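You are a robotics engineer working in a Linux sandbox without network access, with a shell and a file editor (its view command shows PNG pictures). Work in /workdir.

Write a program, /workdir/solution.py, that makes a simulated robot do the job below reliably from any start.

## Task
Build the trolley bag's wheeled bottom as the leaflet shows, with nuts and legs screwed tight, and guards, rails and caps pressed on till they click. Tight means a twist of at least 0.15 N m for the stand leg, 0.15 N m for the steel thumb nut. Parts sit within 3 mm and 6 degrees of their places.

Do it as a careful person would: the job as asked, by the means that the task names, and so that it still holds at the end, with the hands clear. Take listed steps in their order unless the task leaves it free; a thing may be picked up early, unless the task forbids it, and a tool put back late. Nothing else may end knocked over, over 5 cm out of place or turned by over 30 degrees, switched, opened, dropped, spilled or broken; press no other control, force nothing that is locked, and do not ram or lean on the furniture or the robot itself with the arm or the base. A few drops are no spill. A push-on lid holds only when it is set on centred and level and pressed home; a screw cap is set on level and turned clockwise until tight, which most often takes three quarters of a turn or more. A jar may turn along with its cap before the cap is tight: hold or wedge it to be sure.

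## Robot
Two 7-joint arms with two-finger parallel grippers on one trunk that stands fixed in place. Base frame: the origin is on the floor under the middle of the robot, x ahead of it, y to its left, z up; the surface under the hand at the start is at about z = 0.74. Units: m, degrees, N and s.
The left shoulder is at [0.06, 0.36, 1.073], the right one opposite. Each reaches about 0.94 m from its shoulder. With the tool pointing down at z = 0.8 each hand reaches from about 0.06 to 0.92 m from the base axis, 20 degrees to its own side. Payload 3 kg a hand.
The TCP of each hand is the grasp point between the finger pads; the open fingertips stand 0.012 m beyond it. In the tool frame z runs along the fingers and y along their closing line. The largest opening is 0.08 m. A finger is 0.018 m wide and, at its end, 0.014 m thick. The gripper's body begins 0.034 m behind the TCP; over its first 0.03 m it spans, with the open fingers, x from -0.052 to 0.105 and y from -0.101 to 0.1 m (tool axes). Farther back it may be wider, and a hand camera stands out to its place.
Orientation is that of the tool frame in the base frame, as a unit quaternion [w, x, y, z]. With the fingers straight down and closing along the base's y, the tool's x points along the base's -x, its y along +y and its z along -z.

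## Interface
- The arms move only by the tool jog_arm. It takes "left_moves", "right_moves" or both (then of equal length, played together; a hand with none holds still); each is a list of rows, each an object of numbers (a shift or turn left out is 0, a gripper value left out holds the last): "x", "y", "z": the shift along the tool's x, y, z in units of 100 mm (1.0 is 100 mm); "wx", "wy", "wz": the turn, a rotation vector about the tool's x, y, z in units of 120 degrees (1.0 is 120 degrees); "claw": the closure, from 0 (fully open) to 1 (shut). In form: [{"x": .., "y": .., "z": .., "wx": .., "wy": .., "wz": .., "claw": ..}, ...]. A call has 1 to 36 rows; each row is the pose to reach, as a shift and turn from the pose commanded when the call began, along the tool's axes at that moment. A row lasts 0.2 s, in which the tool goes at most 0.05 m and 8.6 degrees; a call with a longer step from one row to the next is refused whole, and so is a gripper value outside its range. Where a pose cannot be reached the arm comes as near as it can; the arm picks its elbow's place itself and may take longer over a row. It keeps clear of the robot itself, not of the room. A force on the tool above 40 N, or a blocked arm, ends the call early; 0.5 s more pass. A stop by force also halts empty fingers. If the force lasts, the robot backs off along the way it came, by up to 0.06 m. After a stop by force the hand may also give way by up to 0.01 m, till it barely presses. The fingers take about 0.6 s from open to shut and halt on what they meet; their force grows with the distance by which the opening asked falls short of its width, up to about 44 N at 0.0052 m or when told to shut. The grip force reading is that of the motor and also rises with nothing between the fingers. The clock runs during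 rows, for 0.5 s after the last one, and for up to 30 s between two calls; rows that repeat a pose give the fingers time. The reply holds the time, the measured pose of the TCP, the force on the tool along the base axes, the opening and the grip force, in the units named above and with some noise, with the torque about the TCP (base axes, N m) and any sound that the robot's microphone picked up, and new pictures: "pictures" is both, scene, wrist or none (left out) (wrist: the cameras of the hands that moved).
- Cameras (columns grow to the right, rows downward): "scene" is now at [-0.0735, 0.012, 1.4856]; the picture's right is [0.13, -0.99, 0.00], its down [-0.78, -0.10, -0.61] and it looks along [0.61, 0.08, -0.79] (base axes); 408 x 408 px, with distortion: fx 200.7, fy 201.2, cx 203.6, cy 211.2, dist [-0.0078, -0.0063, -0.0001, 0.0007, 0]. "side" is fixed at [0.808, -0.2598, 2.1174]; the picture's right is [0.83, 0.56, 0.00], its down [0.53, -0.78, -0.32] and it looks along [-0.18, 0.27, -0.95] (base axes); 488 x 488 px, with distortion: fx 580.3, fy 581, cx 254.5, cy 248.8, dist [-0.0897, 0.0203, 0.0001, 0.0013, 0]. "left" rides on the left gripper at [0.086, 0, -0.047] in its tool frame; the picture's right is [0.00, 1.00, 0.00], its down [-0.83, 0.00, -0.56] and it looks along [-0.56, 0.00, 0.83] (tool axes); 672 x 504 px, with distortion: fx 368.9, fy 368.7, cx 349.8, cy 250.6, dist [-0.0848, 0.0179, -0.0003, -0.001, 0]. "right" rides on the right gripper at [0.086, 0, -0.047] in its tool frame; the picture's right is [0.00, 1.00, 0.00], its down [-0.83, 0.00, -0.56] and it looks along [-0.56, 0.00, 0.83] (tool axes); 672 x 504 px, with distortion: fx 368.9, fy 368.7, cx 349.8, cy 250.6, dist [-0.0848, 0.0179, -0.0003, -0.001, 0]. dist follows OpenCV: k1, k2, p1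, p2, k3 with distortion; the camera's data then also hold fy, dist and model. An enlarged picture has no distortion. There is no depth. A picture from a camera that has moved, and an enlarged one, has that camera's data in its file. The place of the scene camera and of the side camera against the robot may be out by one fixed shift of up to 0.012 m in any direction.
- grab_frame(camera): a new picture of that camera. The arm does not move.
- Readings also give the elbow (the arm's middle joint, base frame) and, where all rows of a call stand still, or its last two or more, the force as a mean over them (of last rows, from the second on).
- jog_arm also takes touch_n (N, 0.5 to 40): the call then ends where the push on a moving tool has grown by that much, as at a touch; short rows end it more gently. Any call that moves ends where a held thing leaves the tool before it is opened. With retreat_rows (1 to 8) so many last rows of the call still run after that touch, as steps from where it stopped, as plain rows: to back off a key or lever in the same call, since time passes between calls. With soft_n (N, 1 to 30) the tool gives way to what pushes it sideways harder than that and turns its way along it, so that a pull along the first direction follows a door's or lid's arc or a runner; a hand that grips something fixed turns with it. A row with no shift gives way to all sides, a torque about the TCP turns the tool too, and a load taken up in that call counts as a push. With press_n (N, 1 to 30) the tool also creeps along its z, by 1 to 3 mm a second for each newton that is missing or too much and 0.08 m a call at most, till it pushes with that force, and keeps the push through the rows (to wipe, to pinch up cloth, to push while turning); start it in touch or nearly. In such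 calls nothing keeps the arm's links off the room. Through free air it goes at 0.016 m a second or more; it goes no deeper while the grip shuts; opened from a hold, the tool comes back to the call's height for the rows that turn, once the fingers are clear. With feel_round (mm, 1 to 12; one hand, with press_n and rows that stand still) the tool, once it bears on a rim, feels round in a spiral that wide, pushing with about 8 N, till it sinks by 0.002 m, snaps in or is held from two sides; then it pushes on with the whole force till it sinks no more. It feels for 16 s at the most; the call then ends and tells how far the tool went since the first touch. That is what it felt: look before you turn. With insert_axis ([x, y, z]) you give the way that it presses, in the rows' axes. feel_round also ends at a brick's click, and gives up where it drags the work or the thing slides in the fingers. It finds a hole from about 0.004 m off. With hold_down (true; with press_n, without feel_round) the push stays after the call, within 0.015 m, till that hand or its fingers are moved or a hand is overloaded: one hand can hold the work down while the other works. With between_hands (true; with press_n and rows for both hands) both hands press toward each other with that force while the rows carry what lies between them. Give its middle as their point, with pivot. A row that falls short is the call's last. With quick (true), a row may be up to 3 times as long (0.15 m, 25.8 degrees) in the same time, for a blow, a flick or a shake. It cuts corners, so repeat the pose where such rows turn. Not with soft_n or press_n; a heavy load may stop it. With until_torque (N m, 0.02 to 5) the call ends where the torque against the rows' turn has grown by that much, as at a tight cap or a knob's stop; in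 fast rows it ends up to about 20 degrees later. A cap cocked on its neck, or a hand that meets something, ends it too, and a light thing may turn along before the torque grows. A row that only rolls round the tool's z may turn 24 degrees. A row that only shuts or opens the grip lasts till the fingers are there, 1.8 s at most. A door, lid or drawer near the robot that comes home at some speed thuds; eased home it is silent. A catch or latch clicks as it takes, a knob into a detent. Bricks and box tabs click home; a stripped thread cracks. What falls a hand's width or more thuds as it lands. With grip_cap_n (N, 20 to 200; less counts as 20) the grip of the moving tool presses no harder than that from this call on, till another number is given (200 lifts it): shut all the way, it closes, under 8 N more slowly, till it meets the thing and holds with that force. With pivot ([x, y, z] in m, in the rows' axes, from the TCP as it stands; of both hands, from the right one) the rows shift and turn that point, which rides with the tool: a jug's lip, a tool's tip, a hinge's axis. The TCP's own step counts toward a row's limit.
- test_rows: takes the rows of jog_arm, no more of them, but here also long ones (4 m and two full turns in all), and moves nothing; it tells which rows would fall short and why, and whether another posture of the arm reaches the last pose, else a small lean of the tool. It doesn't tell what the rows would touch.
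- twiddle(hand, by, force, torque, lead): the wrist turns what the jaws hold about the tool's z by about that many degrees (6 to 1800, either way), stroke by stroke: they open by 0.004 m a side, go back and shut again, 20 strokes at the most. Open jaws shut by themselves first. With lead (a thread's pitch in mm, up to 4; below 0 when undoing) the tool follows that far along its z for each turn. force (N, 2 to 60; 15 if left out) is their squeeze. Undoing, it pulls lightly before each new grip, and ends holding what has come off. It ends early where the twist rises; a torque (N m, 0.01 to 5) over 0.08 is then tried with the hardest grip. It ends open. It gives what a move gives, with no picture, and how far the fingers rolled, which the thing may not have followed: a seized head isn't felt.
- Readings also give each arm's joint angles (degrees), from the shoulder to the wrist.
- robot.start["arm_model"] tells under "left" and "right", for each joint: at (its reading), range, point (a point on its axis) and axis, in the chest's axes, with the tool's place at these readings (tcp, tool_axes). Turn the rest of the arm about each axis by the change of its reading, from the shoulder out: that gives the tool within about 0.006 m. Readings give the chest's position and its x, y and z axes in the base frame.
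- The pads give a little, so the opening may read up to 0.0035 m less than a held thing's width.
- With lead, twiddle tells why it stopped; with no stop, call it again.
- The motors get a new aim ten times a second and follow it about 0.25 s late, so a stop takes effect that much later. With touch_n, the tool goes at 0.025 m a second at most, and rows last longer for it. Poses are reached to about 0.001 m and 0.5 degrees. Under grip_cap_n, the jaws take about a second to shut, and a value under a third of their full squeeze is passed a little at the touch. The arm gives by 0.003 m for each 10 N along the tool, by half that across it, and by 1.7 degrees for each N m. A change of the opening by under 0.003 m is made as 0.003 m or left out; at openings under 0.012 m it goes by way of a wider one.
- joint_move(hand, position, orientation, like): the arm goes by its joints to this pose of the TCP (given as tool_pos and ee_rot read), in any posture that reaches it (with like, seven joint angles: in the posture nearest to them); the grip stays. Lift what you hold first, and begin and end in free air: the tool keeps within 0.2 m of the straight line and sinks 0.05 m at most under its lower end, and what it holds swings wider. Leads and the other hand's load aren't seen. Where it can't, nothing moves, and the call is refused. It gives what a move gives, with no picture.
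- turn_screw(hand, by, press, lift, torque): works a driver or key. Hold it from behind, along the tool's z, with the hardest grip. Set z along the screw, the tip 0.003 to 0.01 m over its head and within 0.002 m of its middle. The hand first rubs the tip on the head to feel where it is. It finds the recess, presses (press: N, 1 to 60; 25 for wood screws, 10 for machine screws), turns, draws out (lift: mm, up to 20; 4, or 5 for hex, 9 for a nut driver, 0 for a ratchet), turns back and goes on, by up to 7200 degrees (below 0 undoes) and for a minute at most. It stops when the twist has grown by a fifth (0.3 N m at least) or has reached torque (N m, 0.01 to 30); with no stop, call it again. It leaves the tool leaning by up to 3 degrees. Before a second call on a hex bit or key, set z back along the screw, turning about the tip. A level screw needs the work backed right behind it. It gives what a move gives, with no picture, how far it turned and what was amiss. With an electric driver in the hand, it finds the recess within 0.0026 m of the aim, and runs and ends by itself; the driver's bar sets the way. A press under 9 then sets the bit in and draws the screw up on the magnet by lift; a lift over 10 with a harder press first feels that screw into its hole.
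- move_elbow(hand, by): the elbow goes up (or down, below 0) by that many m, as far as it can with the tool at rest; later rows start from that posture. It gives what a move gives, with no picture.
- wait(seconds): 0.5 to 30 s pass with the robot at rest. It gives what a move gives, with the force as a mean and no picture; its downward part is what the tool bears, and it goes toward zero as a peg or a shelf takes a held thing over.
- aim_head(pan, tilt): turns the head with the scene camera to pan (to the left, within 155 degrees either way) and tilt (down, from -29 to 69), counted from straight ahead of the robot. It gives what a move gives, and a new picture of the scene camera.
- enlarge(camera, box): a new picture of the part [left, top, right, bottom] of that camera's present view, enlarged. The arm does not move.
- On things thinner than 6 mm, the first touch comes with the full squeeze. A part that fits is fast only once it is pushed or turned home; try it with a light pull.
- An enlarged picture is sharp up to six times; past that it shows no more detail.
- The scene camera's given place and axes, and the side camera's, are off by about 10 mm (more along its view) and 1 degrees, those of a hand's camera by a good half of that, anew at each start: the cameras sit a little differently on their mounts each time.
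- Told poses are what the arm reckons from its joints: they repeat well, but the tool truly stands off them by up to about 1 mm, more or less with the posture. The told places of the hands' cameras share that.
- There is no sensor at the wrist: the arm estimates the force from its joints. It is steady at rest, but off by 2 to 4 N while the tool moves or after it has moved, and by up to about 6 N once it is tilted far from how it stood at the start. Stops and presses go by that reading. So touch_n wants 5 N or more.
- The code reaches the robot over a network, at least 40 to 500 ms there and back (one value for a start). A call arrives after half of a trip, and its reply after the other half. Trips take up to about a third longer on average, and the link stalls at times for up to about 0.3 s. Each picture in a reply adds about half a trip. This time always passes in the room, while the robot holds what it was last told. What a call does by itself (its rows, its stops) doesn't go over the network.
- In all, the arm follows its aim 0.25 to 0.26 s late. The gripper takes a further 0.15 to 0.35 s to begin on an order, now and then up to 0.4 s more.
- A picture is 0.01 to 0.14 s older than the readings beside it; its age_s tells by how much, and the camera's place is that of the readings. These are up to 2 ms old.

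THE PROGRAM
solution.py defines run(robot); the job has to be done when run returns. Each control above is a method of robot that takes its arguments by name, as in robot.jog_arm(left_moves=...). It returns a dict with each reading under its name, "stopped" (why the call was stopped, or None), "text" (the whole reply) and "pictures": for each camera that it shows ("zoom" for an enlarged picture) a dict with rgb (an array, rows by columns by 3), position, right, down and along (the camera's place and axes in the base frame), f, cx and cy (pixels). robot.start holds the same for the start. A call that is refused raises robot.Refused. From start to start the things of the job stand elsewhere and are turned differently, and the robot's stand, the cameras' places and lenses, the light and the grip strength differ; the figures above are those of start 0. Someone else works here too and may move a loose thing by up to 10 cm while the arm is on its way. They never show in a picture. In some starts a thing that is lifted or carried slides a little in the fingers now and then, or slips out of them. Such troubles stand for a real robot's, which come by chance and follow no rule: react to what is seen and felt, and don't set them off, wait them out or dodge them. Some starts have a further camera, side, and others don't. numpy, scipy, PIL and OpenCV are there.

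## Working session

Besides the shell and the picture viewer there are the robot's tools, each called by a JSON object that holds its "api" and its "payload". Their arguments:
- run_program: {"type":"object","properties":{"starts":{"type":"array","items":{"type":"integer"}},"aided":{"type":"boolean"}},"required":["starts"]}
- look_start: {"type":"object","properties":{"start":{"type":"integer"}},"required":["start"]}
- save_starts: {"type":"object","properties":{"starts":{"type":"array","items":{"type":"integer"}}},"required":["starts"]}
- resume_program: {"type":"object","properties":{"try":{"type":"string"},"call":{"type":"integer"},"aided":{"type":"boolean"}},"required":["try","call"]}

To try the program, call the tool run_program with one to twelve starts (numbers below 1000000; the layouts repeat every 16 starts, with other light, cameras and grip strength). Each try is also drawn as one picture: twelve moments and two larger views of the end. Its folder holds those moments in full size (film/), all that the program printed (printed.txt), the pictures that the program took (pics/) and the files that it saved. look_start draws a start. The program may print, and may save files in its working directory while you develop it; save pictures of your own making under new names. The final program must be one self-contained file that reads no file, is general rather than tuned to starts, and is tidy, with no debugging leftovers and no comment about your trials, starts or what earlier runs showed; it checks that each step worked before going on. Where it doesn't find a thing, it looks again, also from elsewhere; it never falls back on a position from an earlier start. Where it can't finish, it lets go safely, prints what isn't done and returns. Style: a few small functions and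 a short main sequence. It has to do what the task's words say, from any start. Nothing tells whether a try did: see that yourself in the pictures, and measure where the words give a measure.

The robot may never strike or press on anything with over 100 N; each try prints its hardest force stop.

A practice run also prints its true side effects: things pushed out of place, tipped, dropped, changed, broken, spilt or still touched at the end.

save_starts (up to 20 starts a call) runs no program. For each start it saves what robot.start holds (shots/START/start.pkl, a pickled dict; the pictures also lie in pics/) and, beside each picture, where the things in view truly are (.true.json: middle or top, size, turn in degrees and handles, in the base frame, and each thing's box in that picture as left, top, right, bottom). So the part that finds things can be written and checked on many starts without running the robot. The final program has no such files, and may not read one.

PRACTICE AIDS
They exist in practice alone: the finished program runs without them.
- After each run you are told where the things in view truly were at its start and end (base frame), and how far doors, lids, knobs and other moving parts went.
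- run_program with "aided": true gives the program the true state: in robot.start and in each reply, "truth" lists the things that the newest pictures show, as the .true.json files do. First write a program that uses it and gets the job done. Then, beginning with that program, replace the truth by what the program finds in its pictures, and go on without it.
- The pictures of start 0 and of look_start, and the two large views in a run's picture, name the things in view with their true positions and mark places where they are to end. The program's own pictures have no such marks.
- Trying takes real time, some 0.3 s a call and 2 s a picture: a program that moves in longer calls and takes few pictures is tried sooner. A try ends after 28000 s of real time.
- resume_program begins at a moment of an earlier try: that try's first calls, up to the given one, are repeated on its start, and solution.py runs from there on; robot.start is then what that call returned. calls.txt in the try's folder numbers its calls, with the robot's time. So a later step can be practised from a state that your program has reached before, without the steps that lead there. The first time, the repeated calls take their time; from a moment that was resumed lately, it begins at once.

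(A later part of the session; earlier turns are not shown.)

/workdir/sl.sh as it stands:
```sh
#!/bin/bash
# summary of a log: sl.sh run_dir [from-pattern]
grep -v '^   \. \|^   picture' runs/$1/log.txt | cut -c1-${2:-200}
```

```bash
cd /workdir && ./sl.sh 021_start0 150 | grep -v '^base\|^host' | head -330
```

```text
cal right [ 0.0011 -0.0021 -0.0098  0.0015 -0.0087 -0.01  ] [0.5763 0.1224 0.7675] [0.88, 0.89, 0.88, 0.85]
cal left [-0.001   0.0045  0.0088  0.0027  0.0014  0.0065] [0.5778 0.12   0.7687] [0.87, 0.87, 0.85, 0.81]
[('cradle', 0.56, 1), ('cradle', 0.55, 1), ('nut', 0.84, 6), ('nut', 0.82, 14), ('nut', 0.82, 19), ('nut', 0.79, 11), ('kick plate', 0.79, 0), ('rail'
STATE 0 56.5
measure cradle [663.6 510.3 771.4] 0.0 0.3 [0.55, 0.54] [752, -160]
cost 0.2 direct 0.2 start 0.1 finish 0.1 0
plan left True [ 0. -0.  0.] [-0. -0.  0.] [ 37. 108.   0.] 0 0.0 0
measure cradle [663.6 510.3 771.7] 0.0 0.5 [0.54, 0.54, 0.53] [1215, -539]
taken -0.5 [ 0.3  0.5 -0.2 -0.3  0.3 -0.1]
held cradle [ 0.1 -0.  -0.3 -0.8  0.5  0.3] [   0.53 2890.02]
lowered [-0.6  0.1 -0.3]
gap cradle [-0.8  0.1 -0.1] [0.1 0.7 0.4] [   0.57 2162.31]
STATE 1 104.7
measure cradle [663.4 422.4 771.5] 0.0 0.4 [0.58, 0.56] [846, -357]
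cost 0.3 direct 0.3 start 0.0 finish 0.3 0
plan left True [ 0. -0.  0.] [ 0. -0.  0.] [  37. -108.    0.] 0 0.0 0
measure cradle [663.4 422.3 771.8] 0.0 0.6 [0.56, 0.57, 0.57] [1365, -692]
taken -0.5 [-0.2  0.4 -0.3 -0.3 -0.1 -0.3]
held cradle [-0.1  0.   0.2 -0.4  0.3 -0.3] [   0.55 2875.41]
lowered [ 0.5 -0.5 -0.4]
gap cradle [-0.1 -0.6  0.1] [0.  0.4 0.2] [   0.55 2119.66]
STATE 2 136.2
measure nut [ 425.7 -201.   752.3] 0.0 7.8 [0.79, 0.64] [261]
cost 8.4 direct 8.4 start 0.0 finish 7.3 0
plan left True [-53.  -0.   0.] [30. -0.  0.] [ 87. 108.   5.] 0 0.0 60
measure nut [ 424.  -200.6  754.4] 0.0 1.2 [0.61, 0.66] [255]
taken -0.8 [ 0.3 -0.3  0.2  0.   0.1  0.1]
held nut [-0.8 -0.   0.6  0.1  0.3 -0. ] [  0.68 371.02]
lowered [0.3 0.5 7.5]
gap nut [-0.1 -0.2  7.2] [0.4 0.2 0. ] [  0.66 481.55]
taken -0.1 [-0.2 -0.4  0.8  0.1 -0.1  0.2]
gap nut [-0.2 -0.1  5.6] [-0.2  0.3  0. ] [  0.58 467.02]
taken -0.1 [ 0.9 -0.8  0.4 -0.2 -0.1  0.2]
gap nut [-0.1 -0.1  4.6] [-0.1  0.2  0. ] [  0.57 466.1 ]
taken -0.1 [-0.2 -0.1  0.3  0.2 -0.2 -0. ]
gap nut [-0.2 -0.   3.1] [-0.   0.3  0. ] [  0.54 447.92]
taken -0.1 [ 0.4 -0.2  0.7  0.1 -0.1 -0.2]
gap nut [-0.3 -0.   1.6] [-0.2  0.2  0. ] [  0.5  444.08]
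taken -0.1 [ 0.3 -0.3 -0.5  0.1 -0.2 -0. ]
gap nut [-0.1 -0.1  1. ] [-0.3  0.1  0. ] [  0.56 430.05]
taken -0.1 [-0.2  0.8 -0.1  0.1 -0.1  0. ]
not tight 0.2 3/45 3/45 -3/45 4/45 -4/41 -14/41 3/41 -4/41 -2/41 9/41 4/41 -4/41 -7/41 -4/41 -6/41 3/41 5/41 5/41 4/41 -10/41
gap nut [-0.2 -0.3  0.9] [ 0.   0.4 -0. ] [  0.65 428.06]
taken -0.1 [-0.4  0.9  0.1  0.3  0.2  0.1]
gap nut [-0.2  0.   0.5] [-0.1  0.4  0. ] [  0.55 418.65]
taken -0.1 [ 0.5  0.6  0.6 -0.3 -0.2  0.2]
not tight 0.3 10/45 1/45 -2/45 3/45 -9/45 -8/45 -5/45 5/45 8/45 5/45 1/45 3/45 1/45 -3/45 -3/45 3/45 0/45 3/45 -1/45 2/45
gap nut [-0.  -0.2  0.2] [0.2 0.3 0. ] [  0.6  422.14]
taken -0.8 [ 0.4  0.1  0.4 -0.1  0.1 -0.2]
gap nut [-0.1 -0.   0.2] [ 0.   0.3 -0. ] [  0.6  424.36]
taken -0.1 [ 0.2 -0.1  0.2 -0.  -0.  -0.1]
tight by opening 5/45 6/45 1/41 -26/41 -14/38 1/38 18/38 29/38 12/38 18/38 19/38 40/41
gap nut [ 0.  -0.  -0.1] [-0.1  0.2  0. ] [  0.62 384.9 ]
STATE 3 417.7
measure nut [ 711.5 -262.3  752.6] 0.0 7.6 [0.8, 0.7] [290]
cost 6.9 direct 6.9 start 0.0 finish 4.8 0
plan right True [10. -0.  0.] [23. -0.  0.] [-13. 108.   5.] 0 0.0 60
measure nut [ 711.4 -262.5  752.6] 0.0 7.4 [0.79, 0.7, 0.64] [420]
taken -0.1 [-0.2  0.   0.4 -0.   0.2 -0. ]
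held nut [ 0.5  0.  -1.1 -0.   0.1  0. ] [  0.83 331.6 ]
lowered [0.5 0.3 7.3]
gap nut [-0.3  0.1  7.7] [ 0.1  0.2 -0. ] [  0.72 416.91]
taken -0.8 [ 0.1  0.1 -0.9 -0.2  0.3 -0.4]
gap nut [-0.4 -0.2  5.9] [-0.   0.3  0. ] [  0.72 419.34]
taken -0.8 [ 0.3 -0.4 -0.4  0.2 -0.1 -0.1]
gap nut [-0.3  0.   4.4] [0.1 0.4 0. ] [  0.71 417.24]
taken -0.8 [ 0.2 -0.3  0.4  0.2  0.  -0.1]
gap nut [-0.3 -0.   2. ] [ 0.   0.2 -0. ] [  0.67 415.76]
taken -0.8 [-0.2  0.2  0.6  0.2  0.   0.3]
gap nut [-0.3  0.1  1.5] [0.1 0.3 0. ] [  0.68 410.47]
taken -0.8 [-0.1 -0.3  0.7  0.1  0.2  0.1]
gap nut [-0.2  0.   0.9] [0.  0.2 0. ] [  0.67 365.72]
taken -1.1 [ 0.2  0.4  0.6 -0.2  0.3 -0. ]
not tight -0.0 9/35 0/35 3/35 11/35 7/35 7/35 15/35 11/35 -2/35 11/35 0/35 12/35 -9/35 -1/35 -12/35 -6/35 1/35 12/35 14/35 2/35
gap nut [-0.1 -0.2  0.2] [-0.1  0.2 -0. ] [  0.72 345.2 ]
taken -0.1 [-0.  -0.3  0.6 -0.1 -0.2 -0.1]
gap nut [-0.1 -0.   0.1] [-0.1  0.2  0. ] [  0.69 320.34]
taken -0.5 [ 0.1 -0.3 -0.1  0.1  0.   0.2]
tight by opening 36/41 37/41 31/45
gap nut [-0.1  0.   0.1] [-0.   0.2  0. ] [  0.68 325.86]
STATE 4 656.8
measure nut [ 424.  -245.9  751.6] 0.0 8.3 [0.81, 0.7] [270]
cost 8.5 direct 8.5 start 1.2 finish 5.6 0
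plan left True [-59.  -0.   0.] [22. -0.  0.] [  87. -108.    5.] 0 1.2 60
measure nut [ 422.5 -245.8  753.2] 0.0 1.0 [0.73, 0.69] [333]
taken -0.1 [-0.5  0.1 -0.4  0.  -0.   0.1]
held nut [-0.   0.   0.1 -0.   0.6 -0. ] [  0.76 397.86]
lowered [-0.4  0.3  6.7]
gap nut [-0.   0.   6.9] [ 0.1  0.2 -0. ] [  0.62 480.93]
taken -0.5 [-0.1 -0.2  0.2  0.2  0.   0.1]
gap nut [0.2 0.2 5. ] [-0.2  0.2  0. ] [  0.61 474.04]
taken -0.8 [ 0.1  0.2  0.2 -0.   0.1 -0.3]
gap nut [-0.1  0.2  3.8] [-0.2  0.2 -0. ] [  0.53 462.04]
taken -0.8 [ 0.2  0.7  0.4  0.2  0.  -0. ]
gap nut [-0.   0.1  1.7] [-0.1  0.4 -0. ] [  0.56 448.87]
taken -0.8 [-0.2  0.1  0.2 -0.2 -0.2  0.3]
gap nut [-0.2  0.2  1.1] [-0.1  0.4 -0. ] [  0.59 425.9 ]
taken -1.1 [ 0.3 -0.4  0.3  0.  -0.   0.2]
not tight 0.0 9/35 8/35 12/35 3/35 11/35 8/35 11/35 13/35 5/35 8/35 11/35 17/35 9/35 14/35 13/35 9/35 19/35 6/35 14/35 17/35
gap nut [-0.2  0.   0.9] [ 0.   0.4 -0. ] [  0.65 420.86]
taken -0.1 [ 0.7  0.1 -0.1  0.2  0.  -0.1]
gap nut [-0.2  0.1  0.4] [-0.3  0.3  0. ] [  0.56 424.25]
taken -0.5 [-0.7 -0.1  0.4 -0.1 -0.2  0.1]
not tight 0.0 -1/41 1/41 -1/41 3/41 9/41 7/41 -2/41 15/41 2/41 2/41 7/41 4/41 -4/41 -2/41 8/41 -6/41 13/41 11/41 1/41 12/41
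gap nut [-0.  -0.  -0.4] [-0.   0.3 -0. ] [  0.67 372.35]
taken -0.5 [-0.1  0.4  0.5 -0.  -0.  -0. ]
gap nut [-0.1  0.1  0.4] [-0.1  0.4 -0. ] [  0.58 434.26]
taken -1.1 [ 0.2  0.5 -0.  -0.1 -0.1  0.2]
tight by opening 46/38
gap nut [-0.1  0.2  0. ] [-0.1  0.5  0. ] [  0.62 376.89]
STATE 5 926.8
measure nut [ 508.3 -313.1  743.9] 0.0 8.3 [0.8, 0.68] [277]
cost 6.8 direct 6.8 start 0.4 finish 5.5 0
plan right True [60. -0.  0.] [ 7. -0.  0.] [ -13. -108.    5.] 0 0.0 45
measure nut [ 507.9 -312.9  744.5] 0.0 7.4 [0.8, 0.7, 0.61] [368]
taken -0.1 [-0.1  0.5  0.3  0.1 -0.1  0.2]
held nut [ 0.7  0.  -1.2  0.2 -0.1  0. ] [  0.82 333.58]
lowered [0.  0.1 7.2]
gap nut [-0.1  0.1  7.2] [ 0.2  0.1 -0. ] [  0.73 416.31]
taken -0.8 [-0.2 -0.1 -0.4 -0.4 -0.3  0.1]
gap nut [-0.1  0.2  6.7] [ 0.4  0.  -0. ] [  0.76 418.23]
taken 0.2 [-0.7 -0.1 -0.1  0.2  0.   0.1]
gap nut [-0.4  0.1  6.7] [ 0.1  0.4 -0. ] [  0.69 420.6 ]
taken -0.1 [ 0.1 -0.2  0.4 -0.5 -0.   0.2]
gap nut [-0.1  0.2  5.4] [ 0.1 -0.   0. ] [  0.76 415.36]
taken -0.8 [ 0.1  0.4 -0.2  0.3 -0.1 -0.3]
gap nut [-0.3 -0.1  4.4] [-0.2  0.3  0. ] [  0.71 411.53]
taken -0.1 [ 0.6  0.2 -0.3 -0.3  0.3  0.1]
gap nut [-0.4  0.2  3.5] [-0.   0.3 -0. ] [  0.74 409.02]
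taken -0.5 [ 0.3 -0.6 -0.4  0.2 -0.1  0.1]
gap nut [-0.3  0.1  2.3] [ 0.1  0.3 -0. ] [  0.67 411.29]
taken -0.1 [ 0.1  0.4 -0.4  0.4  0.1  0. ]
gap nut [-0.2  0.2  1.7] [0.1 0.3 0. ] [  0.68 413.31]
taken -1.1 [ 0.4 -0.3  0.3  0.1  0.1 -0.5]
gap nut [-0.3  0.1  1.6] [ 0.1  0.4 -0. ] [  0.67 411.5 ]
taken -0.5 [ 0.   0.2 -0.3 -0.1  0.3  0.1]
gap nut [-0.1  0.1  0.9] [0.1 0.1 0. ] [  0.67 365.14]
taken -0.1 [-0.   0.  -0.1  0.2 -0.1 -0.2]
not tight -0.0 -7/45 -7/45 -5/45 -4/45 -8/45 0/45 0/45 4/45 -9/45 5/45 1/45 1/45 1/45 -7/45 -19/45
gap nut [-0.   0.   0.2] [0. 0. 0.] [  0.72 366.62]
taken -0.5 [ 0.2 -0.4 -0.1 -0.   0.1 -0.1]
gap nut [-0.1  0.1  0.1] [-0.1  0.1  0. ] [  0.71 317.74]
taken -0.1 [-0.3 -0.4 -0.3 -0.1  0.2  0.1]
not tight 0.3 -5/45 -9/45 27/45 17/45 20/45 13/45 17/45 24/45 10/41 -1/41 -2/38 -3/38 28/38 38/38 43/38
gap nut [ 0.  -0.  -0.3] [ 0. -0.  0.] [  0.72 320.91]
taken -0.8 [-0.4 -0.3  0.2  0.1  0.  -0.1]
gap nut [-0.1  0.1 -0.1] [-0.1  0.3  0. ] [  0.74 319.34]
taken -0.8 [ 0.1  0.4  0.4 -0.  -0.  -0.1]
tight by opening 8/38 45/38 44/38 58/38 73/38 54/41
gap nut [-0.1 -0.1  0. ] [-0.1  0.2 -0. ] [  0.67 323.09]
STATE 6 1258.4
measure kick plate [ 693.6 -132.4  757.4] 0.0 0.2 [0.94, 0.88] [1189]
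cost 0.9 direct 0.9 start 0.6 finish 0.3 0
plan right True [90. -0.  0.] [79. -0.  0.] [62. -0.  0.] 0 0.0 0
measure kick plate [ 693.7 -132.4  757.3] 0.0 0.4 [0.94, 0.88, 0.8] [1763]
taken -0.5 [-0.7  0.1 -0.6  0.1 -0.2  0. ]
held kick plate [ 0.1  0.  -0.  -0.1 -0.   0. ] [   0.79 1429.31]
lowered [1.  0.3 4.2]
gap kick plate [ 0.4  0.3 -0.1] [-0.1 -0.2 -0.4] [  0.9  901.51]
STATE 7 1289.7
measure rail [ 575.1 -132.7  755.5] 0.0 1.9 [0.75, 0.88] [768, 488, 166, 177]
cost 1.0 direct 1.0 start 0.4 finish 0.5 0
plan left True [-90.  -0.   0.] [-101.   -0.    0.] [80.  0.  4.] 0 0.0 0
measure rail [ 575.2 -132.7  754.6] 0.0 1.2 [0.82, 0.73] [723, 446, 133, 140]
taken -0.4 [-0.5  0.3 -0.7 -0.2 -0.  -0.3]
held rail [ 0.1  0.  -0.2 -0.1 -0.6 -0.3] [  0.77 750.47]
lowered [ 0.5 -0.3  2.3]
pressed 15 False [649.1 116.6 786.3]
pressed 22 True [648.8 116.6 785.2]
gap rail [-0.1  0.2  1.1] [-0.1  0.2 -0. ] [  0.9  766.95]
STATE 8 1335.2
measure rail [ 616.3 -162.6  755.2] 0.0 0.3 [0.71, 0.93] [781, 496, 172, 185]
cost 2.4 direct 2.4 start 0.6 finish 1.8 0
plan right True [93. -0.  0.] [79. -0.  0.] [44.  0.  4.] 0 0.0 0
measure rail [ 616.8 -162.4  754.3] 0.0 0.4 [0.75, 0.92, 0.76] [973, 589, 295, 312]
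taken -0.4 [ 0.5  0.5 -0.8  0.2  0.  -0. ]
held rail [-0.2  0.1 -0.2 -0.2  0.2 -0. ] [  0.81 598.41]
lowered [0.5 0.2 1.7]
pressed 15 False [614.4 123.8 785.7]
pressed 22 True [615.3 124.3 784.8]
gap rail [0.  0.3 1.3] [-0.  -0.3 -0.2] [  0.86 645.35]
STATE 9 1372.8
measure handle [ 517.5 -132.5  761.2] 0.0 0.7 [0.83, 0.74] [1011]
cost 0.8 direct 0.8 start 0.4 finish 0.3 0
plan right True [90. -0.  0.] [79. -0.  0.] [-58.   0.   0.] 0 0.0 0
measure handle [ 517.7 -132.5  760.9] 0.0 0.4 [0.82, 0.74, 0.85] [1402]
taken -0.4 [ 0.1 -0.2 -0.3  0.1 -0.2 -0. ]
held handle [ 0.6  0.1 -0.7  0.8 -0.1 -0.2] [   0.76 1104.81]
lowered [ 0.1 -0.1  0.5]
gap handle [-0.6 -0.4  0.1] [-0.1 -0.1 -0. ] [  0.74 891.76]
STATE 10 1403.0
measure cap [ 451.9 -157.8  753.4] 0.0 0.6 [0.85, 0.78] [249, 156]
cost 0.3 direct 0.3 start 0.0 finish 0.2 0
plan right True [31. -0.  0.] [79. -0.  0.] [-58.  54.   4.] 0 0.0 0
measure cap [ 451.8 -157.8  753.8] 0.0 0.3 [0.85, 0.79, 0.78] [382, 257]
taken -0.8 [-0.1  0.3 -0.2 -0.  -0.  -0.1]
held cap [ 0.1 -0.  -0.4 -0.2  0.8  0. ] [  0.83 251.19]
lowered [0.5 0.8 1.9]
pressed 15 True [525.1 196.1 785.6]
gap cap [-0.2 -0.1  0.8] [-0.5  0.1  0. ] [  0.69 263.95]
STATE 11 1434.1
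measure cap [470.4 -85.9 754.2] 0.0 0.6 [0.84, 0.8] [235, 143]
cost 1.8 direct 1.8 start 0.0 finish 1.8 0
plan right True [31. -0.  0.] [79. -0.  0.] [-58. -54.   4.] 0 0.0 0
measure cap [470.5 -85.9 754. ] 0.0 0.4 [0.83, 0.8, 0.81] [389, 255]
taken -0.8 [-0.1 -0.1  0.7 -0.1 -0.2 -0.2]
held cap [ 0.8  0.  -0.9  0.1  1.6 -0. ] [  0.83 251.24]
lowered [ 0.1 -0.3  3.2]
felt [0.2 0.7 1.9]
gap cap [-0.2 -0.3  1.6] [-0.   0.2  0.1] [  0.75 331.41]
STATE 12 1462.8
measure collar [437.  573.5 745.1] 0.0 0.9 [0.75, 0.69] [438, 310]
cost 0.6 direct 0.6 start 0.4 finish 0.2 0
plan left True [78. -0.  0.] [-41.  -0.   0.] [-76. 108.   0.] 0 0.0 0
measure collar [437.2 573.6 744.9] 0.0 0.5 [0.7, 0.69, 0.72] [749, 534]
taken -1.1 [-0.3 -0.3  0.1 -0.  -0.2  0.1]
held collar [-0.2  0.   0.1 -0.1  0.4 -0. ] [  0.77 689.82]
lowered [-0.   0.3  0. ]
gap collar [0.1 0.  0.2] [ 0.1  0.3 -0. ] [  0.72 582.34]
STATE 13 1498.0
measure collar [412.8 388.  752.6] 0.0 0.5 [0.71, 0.68] [423, 274]
cost 0.5 direct 0.5 start 0.5 finish 0.0 0
plan left True [-15.  -0.   0.] [-41.  -0.   0.] [ -76. -108.    0.] 0 0.0 0
measure collar [412.9 388.1 752.5] 0.0 0.3 [0.7, 0.68, 0.65] [714, 457]
taken -0.4 [-0.2  0.1 -0.   0.3 -0.   0. ]
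held collar [-0.  -0.  -0.2  0.1 -0.6  0. ] [  0.79 750.7 ]
lowered [-0.1 -0.2  0.8]
gap collar [-0.1 -0.1 -0. ] [ 0.1  0.1 -0. ] [  0.7  593.88]
STATE 14 1528.9
measure leg [527.8 316.6 761.7] 92.5 92.5 [0.69, 0.6] [254, 151]
cost 31.3 direct inf start 2.2 finish 1.9 103
plan left False [80. -2.  0.] [-26.  -0.   0.] [ 19. -57.  14.] 90 1.2 0
measure leg [527.9 316.6 761.4] 92.5 92.5 [0.69, 0.59, 0.55] [385, 175]
taken -0.8 [-0.1 -0.2 -0.4 -0.  -0.1 -0.2]
held leg [-0.  -0.1 -0.8 -0.  -0.1 -0. ] [  0.5  718.33]
lowered [0.8 0.2 0.8]
measure leg [556.6  86.2 781.3] 93.8 93.8 [0.6, 0.57] [227, 91]
cost 20.0 direct inf start 1.5 finish 1.9 103
plan left False [-26. -34.  -0.] [-86.  60.   0.] [-6. 50.  0.] 0 1.2 0
measure leg [556.4  86.4 782.1] 93.2 93.2 [0.59, 0.57, 0.56] [381, 79]
taken -1.4 [ 0.4 -0.1 -0.3  0.  -0.  -0.2]
held leg [ 1.  -0.1 -0.   0.1 -0.5  0. ] [  0.52 655.4 ]
lowered [ 0.4 -0.6  1.5]
measure leg [575.6 185.8 794.1] 0.0 1.0 [0.65, 0.62] [233, 156]
cost 1.9 direct 1.9 start 0.0 finish 1.9 0
plan left True [-17.  -0.   0.] [49. -0.  0.] [-76. 108.   9.] 0 0.0 150
measure leg [575.2 185.9 794.5] 0.0 1.5 [0.51, 0.61, 0.58] [315, 248]
taken -1.1 [-0.3 -0.3  0.3  0.2 -0.2 -0.2]
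held leg [ 1.  -0.   0.3  0.4 -1.3 -0. ] [  0.53 517.09]
lowered [-0.   0.1  5.7]
gap leg [-0.   0.4  5.1] [-0.2  0.1  0. ] [  0.58 693.32]
taken -0.8 [-0.2 -0.4 -0.4  0.  -0.   0.2]
gap leg [-0.1 -0.4  3.7] [ 0.3 -0.2  0.1] [  0.58 712.17]
taken -1.1 [-0.2  0.2  1.  -0.2 -0.2 -0.1]
gap leg [-0.1 -0.2  2.1] [ 0.3 -0.3  0.2] [  0.59 705.47]
taken -1.1 [ 0.1 -0.  -0.2  0.3  0.1 -0.1]
gap leg [-0.1 -0.4  1.9] [ 0.3 -0.2  0.2] [  0.59 706.53]
taken -1.1 [-0.   0.4  0.2  0.2 -0.3  0.1]
gap leg [-0.3 -0.4  1.4] [ 0.3 -0.2 -0. ] [  0.57 710.97]
taken -1.1 [-0.5  0.3  0.4 -0.1  0.2  0.3]
gap leg [-0.2  0.1  0.8] [-0.4 -0.3 -0.1] [  0.58 600.95]
taken -1.1 [ 0.8  0.5 -0.1  0.4  0.2  0.2]
not tight 0.6 33/55 53/55 46/55 51/55 65/55 62/55 50/55 34/55 44/55 41/55 46/55 50/55 62/55 54/55 53/55 39/55 36/55 38/55 43/55 60/55
gap leg [-0.3 -0.1  0.6] [ 0.1 -0.5  0. ] [  0.53 607.97]
taken -0.8 [-0.2  0.2 -0.7 -0.3  0.  -0.2]
gap leg [-0.5 -0.3  1.1] [ 0.2 -0.   0. ] [  0.6  609.68]
taken -1.1 [ 0.4  0.4  0.7  0.  -0.   0.3]
not tight 0.2 29/55 49/55 45/55 57/55 73/55 66/55 51/55 54/55 52/55 41/55 51/55 52/55 68/55 65/55 49/55 48/55 41/55 48/55 55/55 67/55
gap leg [-0.3  0.   0.5] [ 0.3 -0.4  0. ] [  0.53 604.23]
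taken -1.1 [-0.3  1.  -0.1 -0.2  0.1 -0.2]
gap leg [-0.4 -0.4  1.3] [ 0.4 -0.1  0. ] [  0.58 655.77]
taken -1.1 [ 0.3  1.  -0.1  0.1  0.1 -0.1]
not tight 0.5 38/55 46/55 44/55 70/55 78/55 64/55 60/55 47/55 46/55 29/55 46/55 60/55 78/55 63/55 53/55 44/55 49/55 43/55 35/55 45/55
gap leg [-0.3  0.   0.4] [ 0.3 -0.3  0. ] [  0.52 608.14]
taken -1.1 [-0.5  0.4  0.4 -0.4  0.1 -0.4]
gap leg [-0.1  0.   0.7] [ 0.5 -0.2 -0. ] [  0.55 607.79]
taken -1.1 [ 0.3  0.5  0.6 -0.1 -0.1 -0.1]
not tight 0.2 55/55 24/55 27/55 43/55 51/55 59/55 73/55 51/55 44/55 40/55 36/55 40/55 63/55 70/55 68/55 43/55 45/55 31/55 22/55 47/55
gap leg [-0.2 -0.1  0.3] [-0.1 -0.4  0. ] [  0.52 609.22]
taken -1.1 [-0.1  0.4  0.3 -0.1 -0.1 -0. ]
gap leg [-0.   0.4  0.8] [ 0.8 -0.1 -0.1] [  0.56 601.27]
taken -1.1 [-0.1  0.1  0.4  0.1 -0.1 -0.1]
tight by opening 58/55 53/55 52/55 32/55 48/55 54/55 58/55 68/55 56/55 45/55 51/55 38/55 49/55 59/55 81/52 62/55
gap leg [-0.8 -0.3  1.1] [-0.  -0.2  0.1] [  0.53 614.9 ]
STATE 15 1886.7
measure leg [445.1 333.9 774.1] 0.0 0.4 [0.68, 0.62] [287, 160]
cost 2.0 direct 2.0 start 0.0 finish 1.9 0
plan left True [ 1. -0.  0.] [23. -0.  0.] [ -76. -108.    9.] 0 0.0 150
measure leg [445.  333.8 774.1] 0.0 0.2 [0.7, 0.64, 0.64] [454, 191]
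taken -1.1 [1.  0.3 0.  0.1 0.  0.1]
held leg [ 0.2 -0.  -0.6  0.3 -1.1 -0. ] [  0.5  517.15]
lowered [-0.7 -0.3  6. ]
gap leg [0.2 0.7 5.1] [-0.1  0.1  0.2] [  0.55 706.08]
taken -0.8 [-0.1 -0.4 -0.5 -0.1 -0.  -0.2]
gap leg [-0.6  0.   3.8] [ 0.2 -0.3 -0.2] [  0.59 713.44]
taken -0.8 [ 0.2 -0.6  0.5 -0.   0.2 -0. ]
gap leg [-0.4 -0.   2.3] [ 0.1 -0.4 -0.2] [  0.6 712.7]
taken -0.8 [-0.2 -0.1 -0.3 -0.4  0.2 -0.1]
gap leg [-0.5 -0.   1.8] [ 0.2 -0.3 -0.2] [  0.61 710.37]
taken -1.1 [ 0.2 -0.4 -0.   0.2  0.   0.2]
gap leg [-0.4 -0.2  1.2] [-0.  -0.3 -0.2] [  0.58 604.97]
taken -1.1 [ 0.7  0.2  0.3 -0.   0.2  0. ]
not tight -0.0 -12/55 -12/55 -14/55 -16/55 2/55 -18/55 -7/55 -19/55 -20/55 -8/55 -4/55 -10/55 -14/55 -7/55 -14/55 -21/55 -14/55 -15/55 -3/55 -18/55
gap leg [-0.5  0.3  0.9] [-0.3 -0.3  0.2] [  0.56 613.84]
taken -1.1 [-0.2  0.3 -0.5  0.2 -0.2 -0.1]
gap leg [-0.2 -0.1  0.4] [-0.4 -0.3 -0. ] [  0.59 602.19]
taken -1.1 [ 0.5  0.1 -0.3 -0.2  0.2  0.1]
tight by opening 8/55 36/55 19/55 28/55 42/55 43/52 47/55
gap leg [-0.7  0.1  0.8] [-0.3 -0.2 -0.1] [  0.61 612.61]
STATE 16 2045.5
measure wheel [598.2 334.3 775.1] 0.0 0.3 [0.69, 0.69] [303]
cost 0.1 direct 0.1 start 0.0 finish 0.1 0
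plan left True [ 0. -0.  0.] [-7. -0.  0.] [ 37. 108.  35.] 0 0.0 0
measure wheel [598.3 334.2 775.1] 0.0 0.3 [0.68, 0.69, 0.69] [470]
taken -0.7 [0.4 0.3 0.1 0.1 0.1 0.1]
held wheel [-0.1 -0.1 -0.4 -0.1 -0.1  0.1] [  0.76 522.71]
lowered [ 0.7  1.  -0.8]
gap wheel [-0.7  0.  -0.4] [ 0.1  0.  -0.1] [  0.8  479.09]
STATE 17 2072.9
measure wheel [688.  334.2 775.3] 0.0 0.3 [0.7, 0.72] [327]
cost 0.2 direct 0.2 start 0.0 finish 0.2 0
plan left True [ 0. -0.  0.] [-7. -0.  0.] [  37. -108.   35.] 0 0.0 0
measure wheel [688.1 334.2 775.3] 0.0 0.2 [0.7, 0.71, 0.75] [536]
taken -0.7 [-0.5 -0.2 -0.9  0.1  0.1 -0.4]
held wheel [ 0.1  0.1  0.2  0.9  0.4 -0.1] [  0.78 517.49]
lowered [ 0.1  0.3 -0.7]
gap wheel [-0.8  0.7 -0.2] [-0.1 -0.1 -0. ] [  0.83 481.83]
STATE 18 2098.8
measure guard [530.1 422.  752.3] 0.0 0.2 [0.76, 0.82] [1230, 721]
cost 0.1 direct 0.1 start 0.1 finish 0.1 0
```

View /workdir/runs/021_start0/film.png

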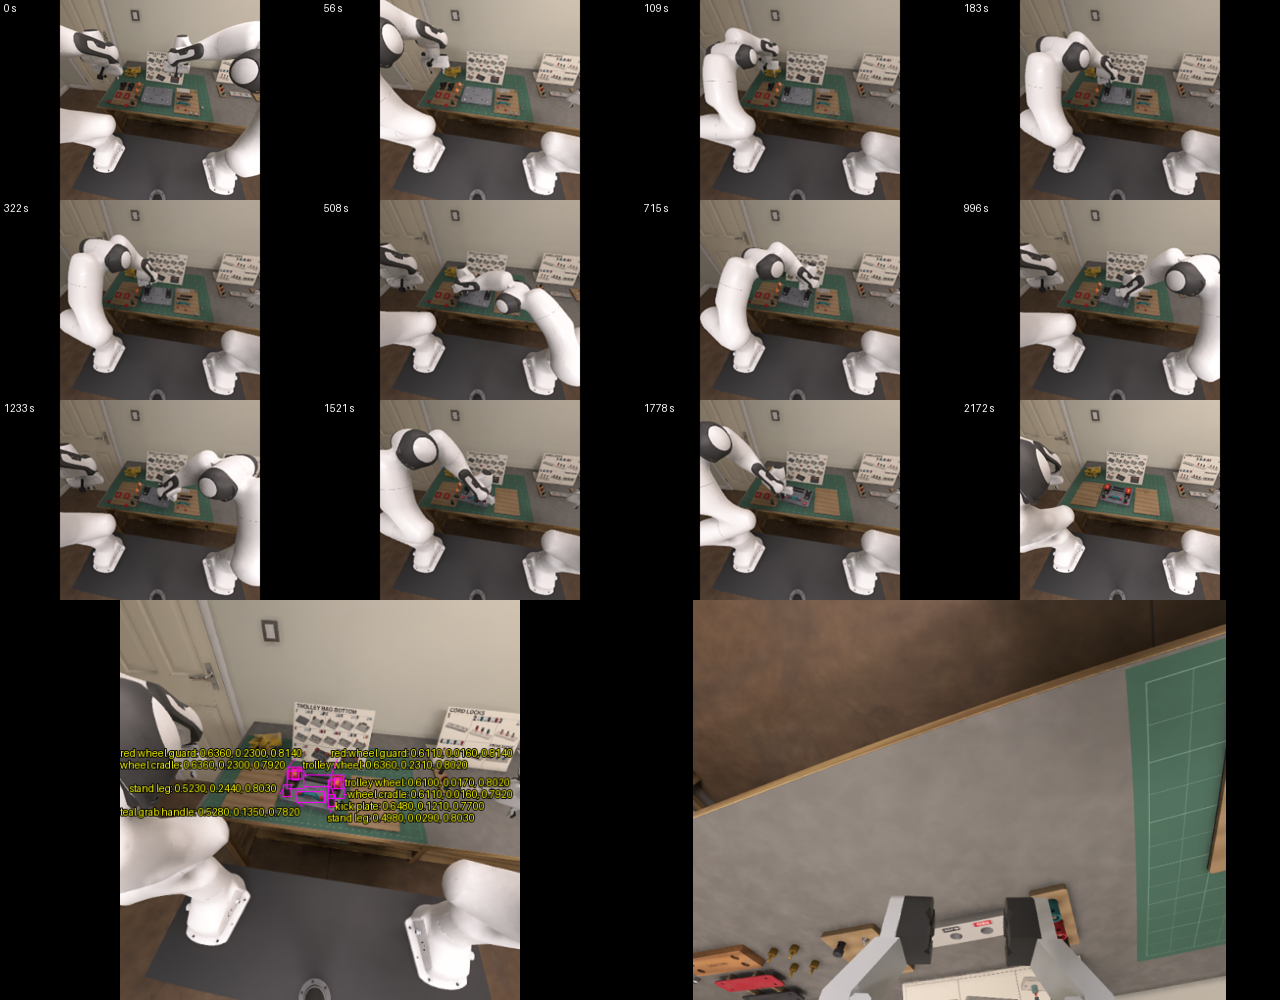

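```bash
cd /workdir && for s in 0 6 8 13; do echo $s $(ls runs/021_start$s/p*.pkl | wc -l) $(stat -c %y runs/021_start$s/log.txt) $(stat -c %y runs/021_start$s/solution.py); done; du -sh runs; df -h . | tail -1; cat runs/021_start*/log.txt | grep -o "heard.*" | cut -c1-40 | sort | uniq -c; ./sl.sh 021_start6 170 | grep -v '^base\|^host\|^taken\|^gap nut\|^not tight' | sed -n '4,200p'
```

```text
0 353 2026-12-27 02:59:59.916718605 +0000 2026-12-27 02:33:24.639822243 +0000
6 308 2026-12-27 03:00:06.332718840 +0000 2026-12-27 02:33:25.551513149 +0000
8 318 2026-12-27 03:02:00.076994295 +0000 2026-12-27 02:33:25.064457008 +0000
13 305 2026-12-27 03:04:53.068856874 +0000 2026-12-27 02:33:25.669492951 +0000
3.9G	runs
/dev/vda        252G  5.5G   76G   7% /
     19 heard: snap
      1 heard: snap stopped in row 6 (right hand
STATE 0 56.2
measure cradle [883.8 437.2 772. ] 0.0 0.5 [0.69, 0.66] [1353, -272]
cost 5.4 direct 5.4 start 3.3 finish 0.1 0
plan left True [ -7. -10.   0.] [  0. -10.   0.] [ 37. 108.   0.] 0 0.0 0
measure cradle [883.9 437.1 772.2] 0.0 0.5 [0.68, 0.66, 0.61] [1721, -566]
held cradle [-0.4 -0.  -0.2 -0.1  0.4  0.1] [   0.57 2931.54]
lowered [-0.5 -0.1  0.7]
gap cradle [-0.6 -0.1  0.6] [0.1 0.4 0. ] [   0.61 2158.12]
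STATE 1 99.8
measure cradle [813.8 509.2 771.9] 0.0 0.7 [0.69, 0.71] [1502, -110]
cost 2.7 direct 2.7 start 0.8 finish 1.9 0
plan left True [ 0. -0.  0.] [-0. -0.  0.] [  37. -108.    0.] 0 0.0 0
measure cradle [813.9 509.  772. ] 0.0 0.6 [0.69, 0.71, 0.6] [2014, -356]
held cradle [-0.1  0.  -0.9  0.1  0.7  0.2] [   0.6  2785.09]
lowered [0.3 0.8 0.6]
gap cradle [ 0.2  0.9 -0. ] [0.1 0.3 0.2] [   0.64 2019.03]
STATE 2 132.3
measure nut [ 571.6 -266.4  752.9] 0.0 6.5 [0.76, 0.6] [264]
cost 14.1 direct 14.1 start 0.1 finish 4.8 0
plan left True [-56. -10.   0.] [ 31. -10.   0.] [ 87. 108.   5.] 0 0.0 60
measure nut [ 570.3 -265.6  754.9] 0.0 4.5 [0.68, 0.54] [214]
held nut [-1.5 -0.   1.5 -0.3  0.   0. ] [  0.79 360.11]
lowered [-0.2  0.6  7.3]
tight by opening 21/38 43/38 58/38 50/38 44/40
STATE 3 624.3
measure nut [ 661.1 -316.3  744.3] 0.0 7.2 [0.8, 0.68] [303]
cost 15.4 direct inf start 0.5 finish 4.8 301
plan right False [-55.  -0.   0.] [44. -0.  0.] [-86.   0.   0.] 0 0.0 0
measure nut [ 660.2 -316.6  745.5] 0.0 1.6 [0.78, 0.68, 0.65] [403]
held nut [-0.4 -0.1 -0.   0.   0.5 -0. ] [  0.75 378.09]
lowered [ 0.2  0.2 -0.5]
measure nut [579.2 123.3 772.3] 0.0 6.8 [0.78, 0.65] [247]
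cost 5.9 direct 5.9 start 0.0 finish 5.8 0
plan left True [-22.  -0.   0.] [29. -0.  0.] [-13. 108.   5.] 0 0.0 45
measure nut [579.  123.5 772.6] 0.0 5.0 [0.79, 0.64, 0.55] [316]
held nut [ 0.2 -0.  -1.1  0.1  0.1 -0. ] [  0.77 382.17]
lowered [-0.6  0.2  6.1]
tight by opening -7/40 -12/38 17/38 36/38 16/40
STATE 4 944.6
measure nut [ 628.8 -253.4  752.1] 0.0 6.5 [0.77, 0.58] [252]
cost 6.6 direct 6.6 start 0.1 finish 5.8 0
plan right True [ 4. -0.  0.] [28. -0.  0.] [  87. -108.    5.] 0 0.0 60
measure nut [ 628.6 -253.4  752.8] 0.0 6.3 [0.77, 0.62, 0.53] [346]
held nut [-0.3 -0.1 -0.8 -0.1  0.3 -0. ] [  0.69 381.69]
lowered [0.3 0.5 7.7]
tight by opening 13/38 25/38 41/40
STATE 5 1198.8
measure nut [ 849.4 -289.2  750.4] 26.8 26.8 [0.61, 0.61] [205]
cost 22.5 direct 23.3 start 5.5 finish 5.5 299
plan right False [80. -7.  0.] [42. 20.  0.] [-86. -70.   0.] 0 2.4 0
measure nut [ 849.2 -289.1  750.7] 27.4 27.4 [0.61, 0.6, 0.62] [350]
held nut [ 1.5 -0.3 -0.9 -0.5 -1.5 -0. ] [  0.52 412.85]
lowered [ 0.7 -0.3  0.7]
measure nut [581.4  60.4 772.9] 0.0 6.1 [0.79, 0.65] [263]
cost 5.0 direct 5.0 start 0.0 finish 5.0 0
plan left True [-28.  -0.   0.] [27. -0.  0.] [ -13. -108.    5.] 0 0.0 60
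measure nut [581.3  60.3 773. ] 0.0 5.1 [0.79, 0.63, 0.57] [350]
held nut [ 0.4  0.  -0.8  0.3  0.1  0. ] [  0.75 353.4 ]
lowered [0.  0.2 6.9]
tight by opening 10/45 4/47
STATE 6 1469.8
measure kick plate [ 845.1 -133.3  756.8] 0.0 0.7 [0.9, 0.91] [1310]
cost 27.1 direct 27.1 start 10.3 finish 0.6 2
plan right True [ 90. -20.   0.] [ 87. -20.   0.] [62.  0.  0.] 0 6.0 0
measure kick plate [ 844.5 -133.3  757.6] 0.0 0.1 [0.92, 0.93, 0.85] [1680]
TROUBLE the right arm was stopped on its way
gap kick plate [ 0.2  0.1 17.8] [-0.2  0.  -0.1] [   0.24 1448.65]
stray kick plate [12.  12.4  1.5] 0.34
[('kick plate', 0.77, 9), ('rail', 0.92, 1), ('rail', 0.92, 1), ('handle', 0.78, 0), ('cap', 0.84, 1), ('cap', 0.82, 0), ('collar', 0.73, 2), ('collar', 0.72, 1), ('leg',
measure kick plate [820.1 -73.2 752.8] 9.1 9.1 [0.86, 0.86] [1236]
cost inf direct inf start inf finish 1.6 0
TROUBLE there is no way to bring the kick plate to its place
gap kick plate [ 0.1 -0.1  0.1] [-0.   0.1 -0.2] [  0.05 822.87]
stray kick plate [12.1 12.3  2. ] 0.34
[('kick plate', 0.75, 8), ('rail', 0.89, 3), ('rail', 0.82, 2), ('handle', 0.81, 2), ('cap', 0.86, 1), ('cap', 0.85, 1), ('collar', 0.73, 7), ('collar', 0.72, 12), ('leg'
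measure kick plate [820.5 -73.1 752.6] 8.8 8.8 [0.87, 0.86] [1181]
cost inf direct inf start inf finish 2.3 0
TROUBLE there is no way to bring the kick plate to its place
gap kick plate [ 0.  -0.1 16.1] [-0.1  0.3 -0.2] [   0.24 1434.04]
stray kick plate [  8.1 -11.5   4.4] 0.27
[('kick plate', 0.72, 9), ('rail', 0.92, 0), ('rail', 0.92, 1), ('handle', 0.77, 1), ('cap', 0.83, 1), ('cap', 0.83, 0), ('collar', 0.74, 6), ('collar', 0.73, 1), ('leg',
measure kick plate [820.1 -73.4 752.6] 8.8 8.8 [0.87, 0.87] [1331]
cost inf direct inf start inf finish 2.6 0
TROUBLE there is no way to bring the kick plate to its place
GIVING UP
STATE 7 1713.5
measure rail [ 726.6 -133.7  754.8] 0.0 2.0 [0.88, 0.89] [930, 613, 369, 394]
cost 11.7 direct 25.9 start 0.6 finish 0.6 18
plan right False [90. -0.  0.] [-18.  -0.   0.] [ -6. -50.   0.] 0 0.0 0
measure rail [ 726.3 -133.7  755.4] 0.0 1.1 [0.85, 0.9, 0.86] [1283, 825, 413, 211]
held rail [-0.  -0.1  0.4 -0.   0.3 -0.1] [  0.71 710.77]
lowered [ 0.3 -0.  -0.4]
measure rail [658.8  74.7 772.5] 4.4 4.4 [0.85, 0.6] [457, 263, 433, 409]
cost 8.2 direct 8.2 start 2.8 finish 0.6 0
plan left True [-18.  -3.   3.] [-93.  -0.   0.] [80.  0.  4.] 0 2.4 0
measure rail [658.   75.1 774.4] 3.9 3.9 [0.85, 0.6, 0.64] [618, 317, 464, 363]
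held rail [-1.4 -0.1  0.1 -1.4  1.3  0. ] [  0.63 827.02]
lowered [ 0.7 -0.4  8.2]
felt [0.8 1.3 1. ]
pressed 15 False [749.8 121.8 790.6]
pressed 22 True [750.7 121.8 789.8]
gap rail [ 0.  -0.   1.1] [-0.6  0.7 -0.1] [   0.84 1033.15]
STATE 8 1790.0
measure rail [ 774.1 -133.7  755.1] 0.0 1.3 [0.87, 0.89] [936, 619, 248, 265]
cost inf direct inf start inf finish 2.1 0
TROUBLE there is no way to bring the rail to its place
gap rail [-0.  -0.1  1.4] [-0.  -0.  -0.2] [  0.05 884.12]
stray rail [36.1 -1.9  0.1] 0.83
[('kick plate', 0.78, 9), ('rail', 0.92, 1), ('rail', 0.83, 4), ('handle', 0.8, 0), ('cap', 0.84, 0), ('cap', 0.83, 0), ('collar', 0.73, 15), ('collar', 0.72, 1), ('leg',
measure rail [749.8 118.5 781.1] 87.0 87.0 [0.71, 0.74] [106, 40, 310, 309]
cost inf direct inf start inf finish 2.9 0
TROUBLE there is no way to bring the rail to its place
gap rail [-0.1  0.  -1. ] [-0.1  0.   0.2] [  0.08 884.22]
stray rail [37.4 -3.8 -0.7] 0.53
[('kick plate', 0.78, 9), ('rail', 0.83, 2), ('rail', 0.71, 87), ('handle', 0.81, 1), ('cap', 0.86, 1), ('cap', 0.86, 1), ('collar', 0.7, 0), ('collar', 0.7, 3), ('leg', 
measure rail [ 774.3 -133.7  755.1] 0.0 1.2 [0.85, 0.88] [913, 601, 240, 261]
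cost inf direct inf start inf finish 3.8 0
TROUBLE there is no way to bring the rail to its place
gap rail [0.2 0.  0.4] [-0.1 -0.1 -0.2] [  0.06 894.55]
stray rail [ 39.2 -45.7   2.8] 0.55
[('kick plate', 0.7, 9), ('rail', 0.91, 0), ('rail', 0.71, 87), ('rail', 0.55, 16), ('handle', 0.77, 1), ('cap', 0.84, 0), ('cap', 0.83, 0), ('collar', 0.74, 1), ('collar
measure rail [750.2 118.3 780.6] 86.9 86.9 [0.71, 0.75] [284, 283, 6, 124]
cost inf direct inf start inf finish 3.3 0
TROUBLE there is no way to bring the rail to its place
GIVING UP
STATE 9 2025.5
measure handle [ 668.3 -133.2  761.8] 0.0 0.6 [0.78, 0.73] [928]
cost 1.0 direct 1.0 start 0.6 finish 0.4 0
plan right True [90. -0.  0.] [87. -0.  0.] [-58.   0.   0.] 0 0.0 0
measure handle [ 668.4 -133.2  761.8] 0.0 0.3 [0.81, 0.71, 0.8] [1541]
held handle [ 0.2 -0.3 -0.2 -0.2 -0.   0.2] [   0.68 1283.28]
lowered [0.6 0.7 0.5]
gap handle [-0.5  0.4  0.9] [-0.   0.1 -0. ] [  0.74 967.03]
STATE 10 2058.9
measure cap [602.2 -98.6 754.1] 0.0 0.2 [0.89, 0.8] [283, 173]
cost 2.0 direct 2.0 start 0.0 finish 2.0 0
plan left True [-45.  -0.   0.] [-78.  -0.   0.] [-58.  54.   4.] 0 0.0 0
measure cap [602.  -98.6 754.5] 0.0 0.6 [0.88, 0.76] [285, 189]
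held cap [-0.3 -0.1  0.6  0.   0.9  0. ] [  0.69 264.63]
lowered [0.2 0.9 2.5]
pressed 15 True [616.  181.3 786.4]
gap cap [-0.2  0.2  1. ] [-0.3  0.4  0. ] [  0.7 296.9]
STATE 11 2099.1
measure cap [ 602.3 -158.2  754.3] 0.0 1.0 [0.88, 0.77] [256, 163]
cost 0.4 direct 0.4 start 0.0 finish 0.4 0
plan right True [20. -0.  0.] [87. -0.  0.] [-58. -54.   4.] 0 0.0 0
measure cap [ 602.3 -158.3  754.4] 0.0 0.7 [0.88, 0.78, 0.75] [409, 276]
held cap [ 0.3 -0.3 -1.4 -0.6  1.  -0. ] [  0.71 266.85]
lowered [ 0.1 -0.5  2.9]
pressed 15 True [610.6  73.1 785.6]
gap cap [-0.1 -0.6  1.8] [ 0.  0. -0.] [  0.7  376.15]
STATE 12 2135.5
measure collar [579.2 583.3 744.7] 0.0 0.7 [0.87, 0.78] [531, 339]
cost 0.2 direct 0.2 start 0.2 finish 0.0 0
plan left True [45. -0.  0.] [-18.  -0.   0.] [-76. 108.   0.] 0 0.0 0
measure collar [579.2 583.4 744.8] 0.0 0.4 [0.88, 0.77, 0.77] [901, 586]
held collar [ 0.2 -0.1 -0.2 -0.3  0.2  0. ] [  0.82 651.54]
lowered [0.  0.2 0.3]
gap collar [0.1 0.7 0.3] [-0.   0.1 -0. ] [  0.79 568.35]
STATE 13 2169.3
measure collar [565.6 479.8 753. ] 0.0 0.2 [0.89, 0.77] [571, 358]
cost 0.0 direct 0.0 start 0.0 finish 0.0 0
plan left True [14. -0.  0.] [-33.  -0.   0.] [ -76. -108.    0.] 0 0.0 0
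measure collar [565.6 479.7 752.4] 0.0 0.1 [0.89, 0.77, 0.77] [792, 500]
held collar [ 0.8 -0.1 -0.8 -0.1  0.3  0. ] [  0.82 681.65]
lowered [ 0.7 -0.1  1.1]
gap collar [-0.3 -0.2  0.2] [ 0.1 -0.2  0. ] [  0.79 574.76]
STATE 14 2199.0
measure leg [752.5 427.2 761.8] 93.0 93.0 [0.8, 0.73] [321, 77]
cost 32.4 direct inf start 2.3 finish 1.9 59
plan left False [-72.   3.  -0.] [-183.   -0.   -0.] [20.  0. 14.] 90 0.0 0
measure leg [752.8 427.3 761.4] 92.2 92.2 [0.8, 0.74, 0.71] [564, 110]
TROUBLE the fingers have missed the part
gap leg [0.1 0.1 0.5] [-0.2  0.1  0. ] [  0.19 403.37]
stray leg [-3.4  3.9  2.5] 0.75
[('kick plate', 0.76, 9), ('rail', 0.92, 1), ('rail', 0.71, 87), ('rail', 0.55, 16), ('leg', 0.81, 93), ('leg', 0.78, 95), ('leg', 0.75, 8), ('wheel', 0.66, 1), ('wheel',
measure leg [596.5 237.7 804.6] 0.0 4.2 [0.74, 0.2] [96, 69]
TROUBLE the leg is not where it was seen
gap leg [ 0.6 -0.6 -2.4] [0.6 0.6 0. ] [  0.55 410.75]
cost 3.5 direct 3.5 start 0.2 finish 3.3 0
gap leg [-0.1 -0.2  8.5] [-0.2  0.4 -0. ] [  0.19 683.74]
TROUBLE the leg is not on its thread
gap leg [-0.1 -0.2 -1. ] [ 0.  -0.1  0. ] [  0.16 397.14]
stray leg [-23.7   2.2   0.8] 0.51
[('kick plate', 0.71, 9), ('rail', 0.91, 0), ('rail', 0.71, 87), ('rail', 0.55, 16), ('leg', 0.89, 94), ('leg', 0.75, 94), ('wheel', 0.69, 2), ('wheel', 0.69, 2), ('guard
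measure leg [824.6 469.4 761.3] 93.9 93.9 [0.75, 0.72] [368, 163]
cost 35.8 direct inf start 1.8 finish 4.4 59
plan left False [-4. -4.  0.] [-18.  -0.   0.] [19. -7. 14.] 90 0.0 0
measure leg [824.4 469.2 761.5] 93.3 93.3 [0.75, 0.69, 0.62] [552, 190]
held leg [ 0.8 -0.2 -0.7 -0.1  0.8 -0.4] [  0.56 698.95]
lowered [0.5 0.3 0.5]
measure leg [664.8 123.9 781.8] 93.6 93.6 [0.87, 0.66] [368, 168]
cost 26.9 direct inf start 1.3 finish 4.4 60
plan left False [-19. -34.   0.] [-139.   60.    0.] [ -6. -50.   0.] 0 1.2 0
measure leg [664.6 124.1 782.1] 92.4 92.4 [0.85, 0.64, 0.6] [426, 226]
held leg [ 0.4 -0.4 -0.1  0.  -0.1 -0.1] [  0.61 560.89]
lowered [-0.6 -0.1  1.6]
```

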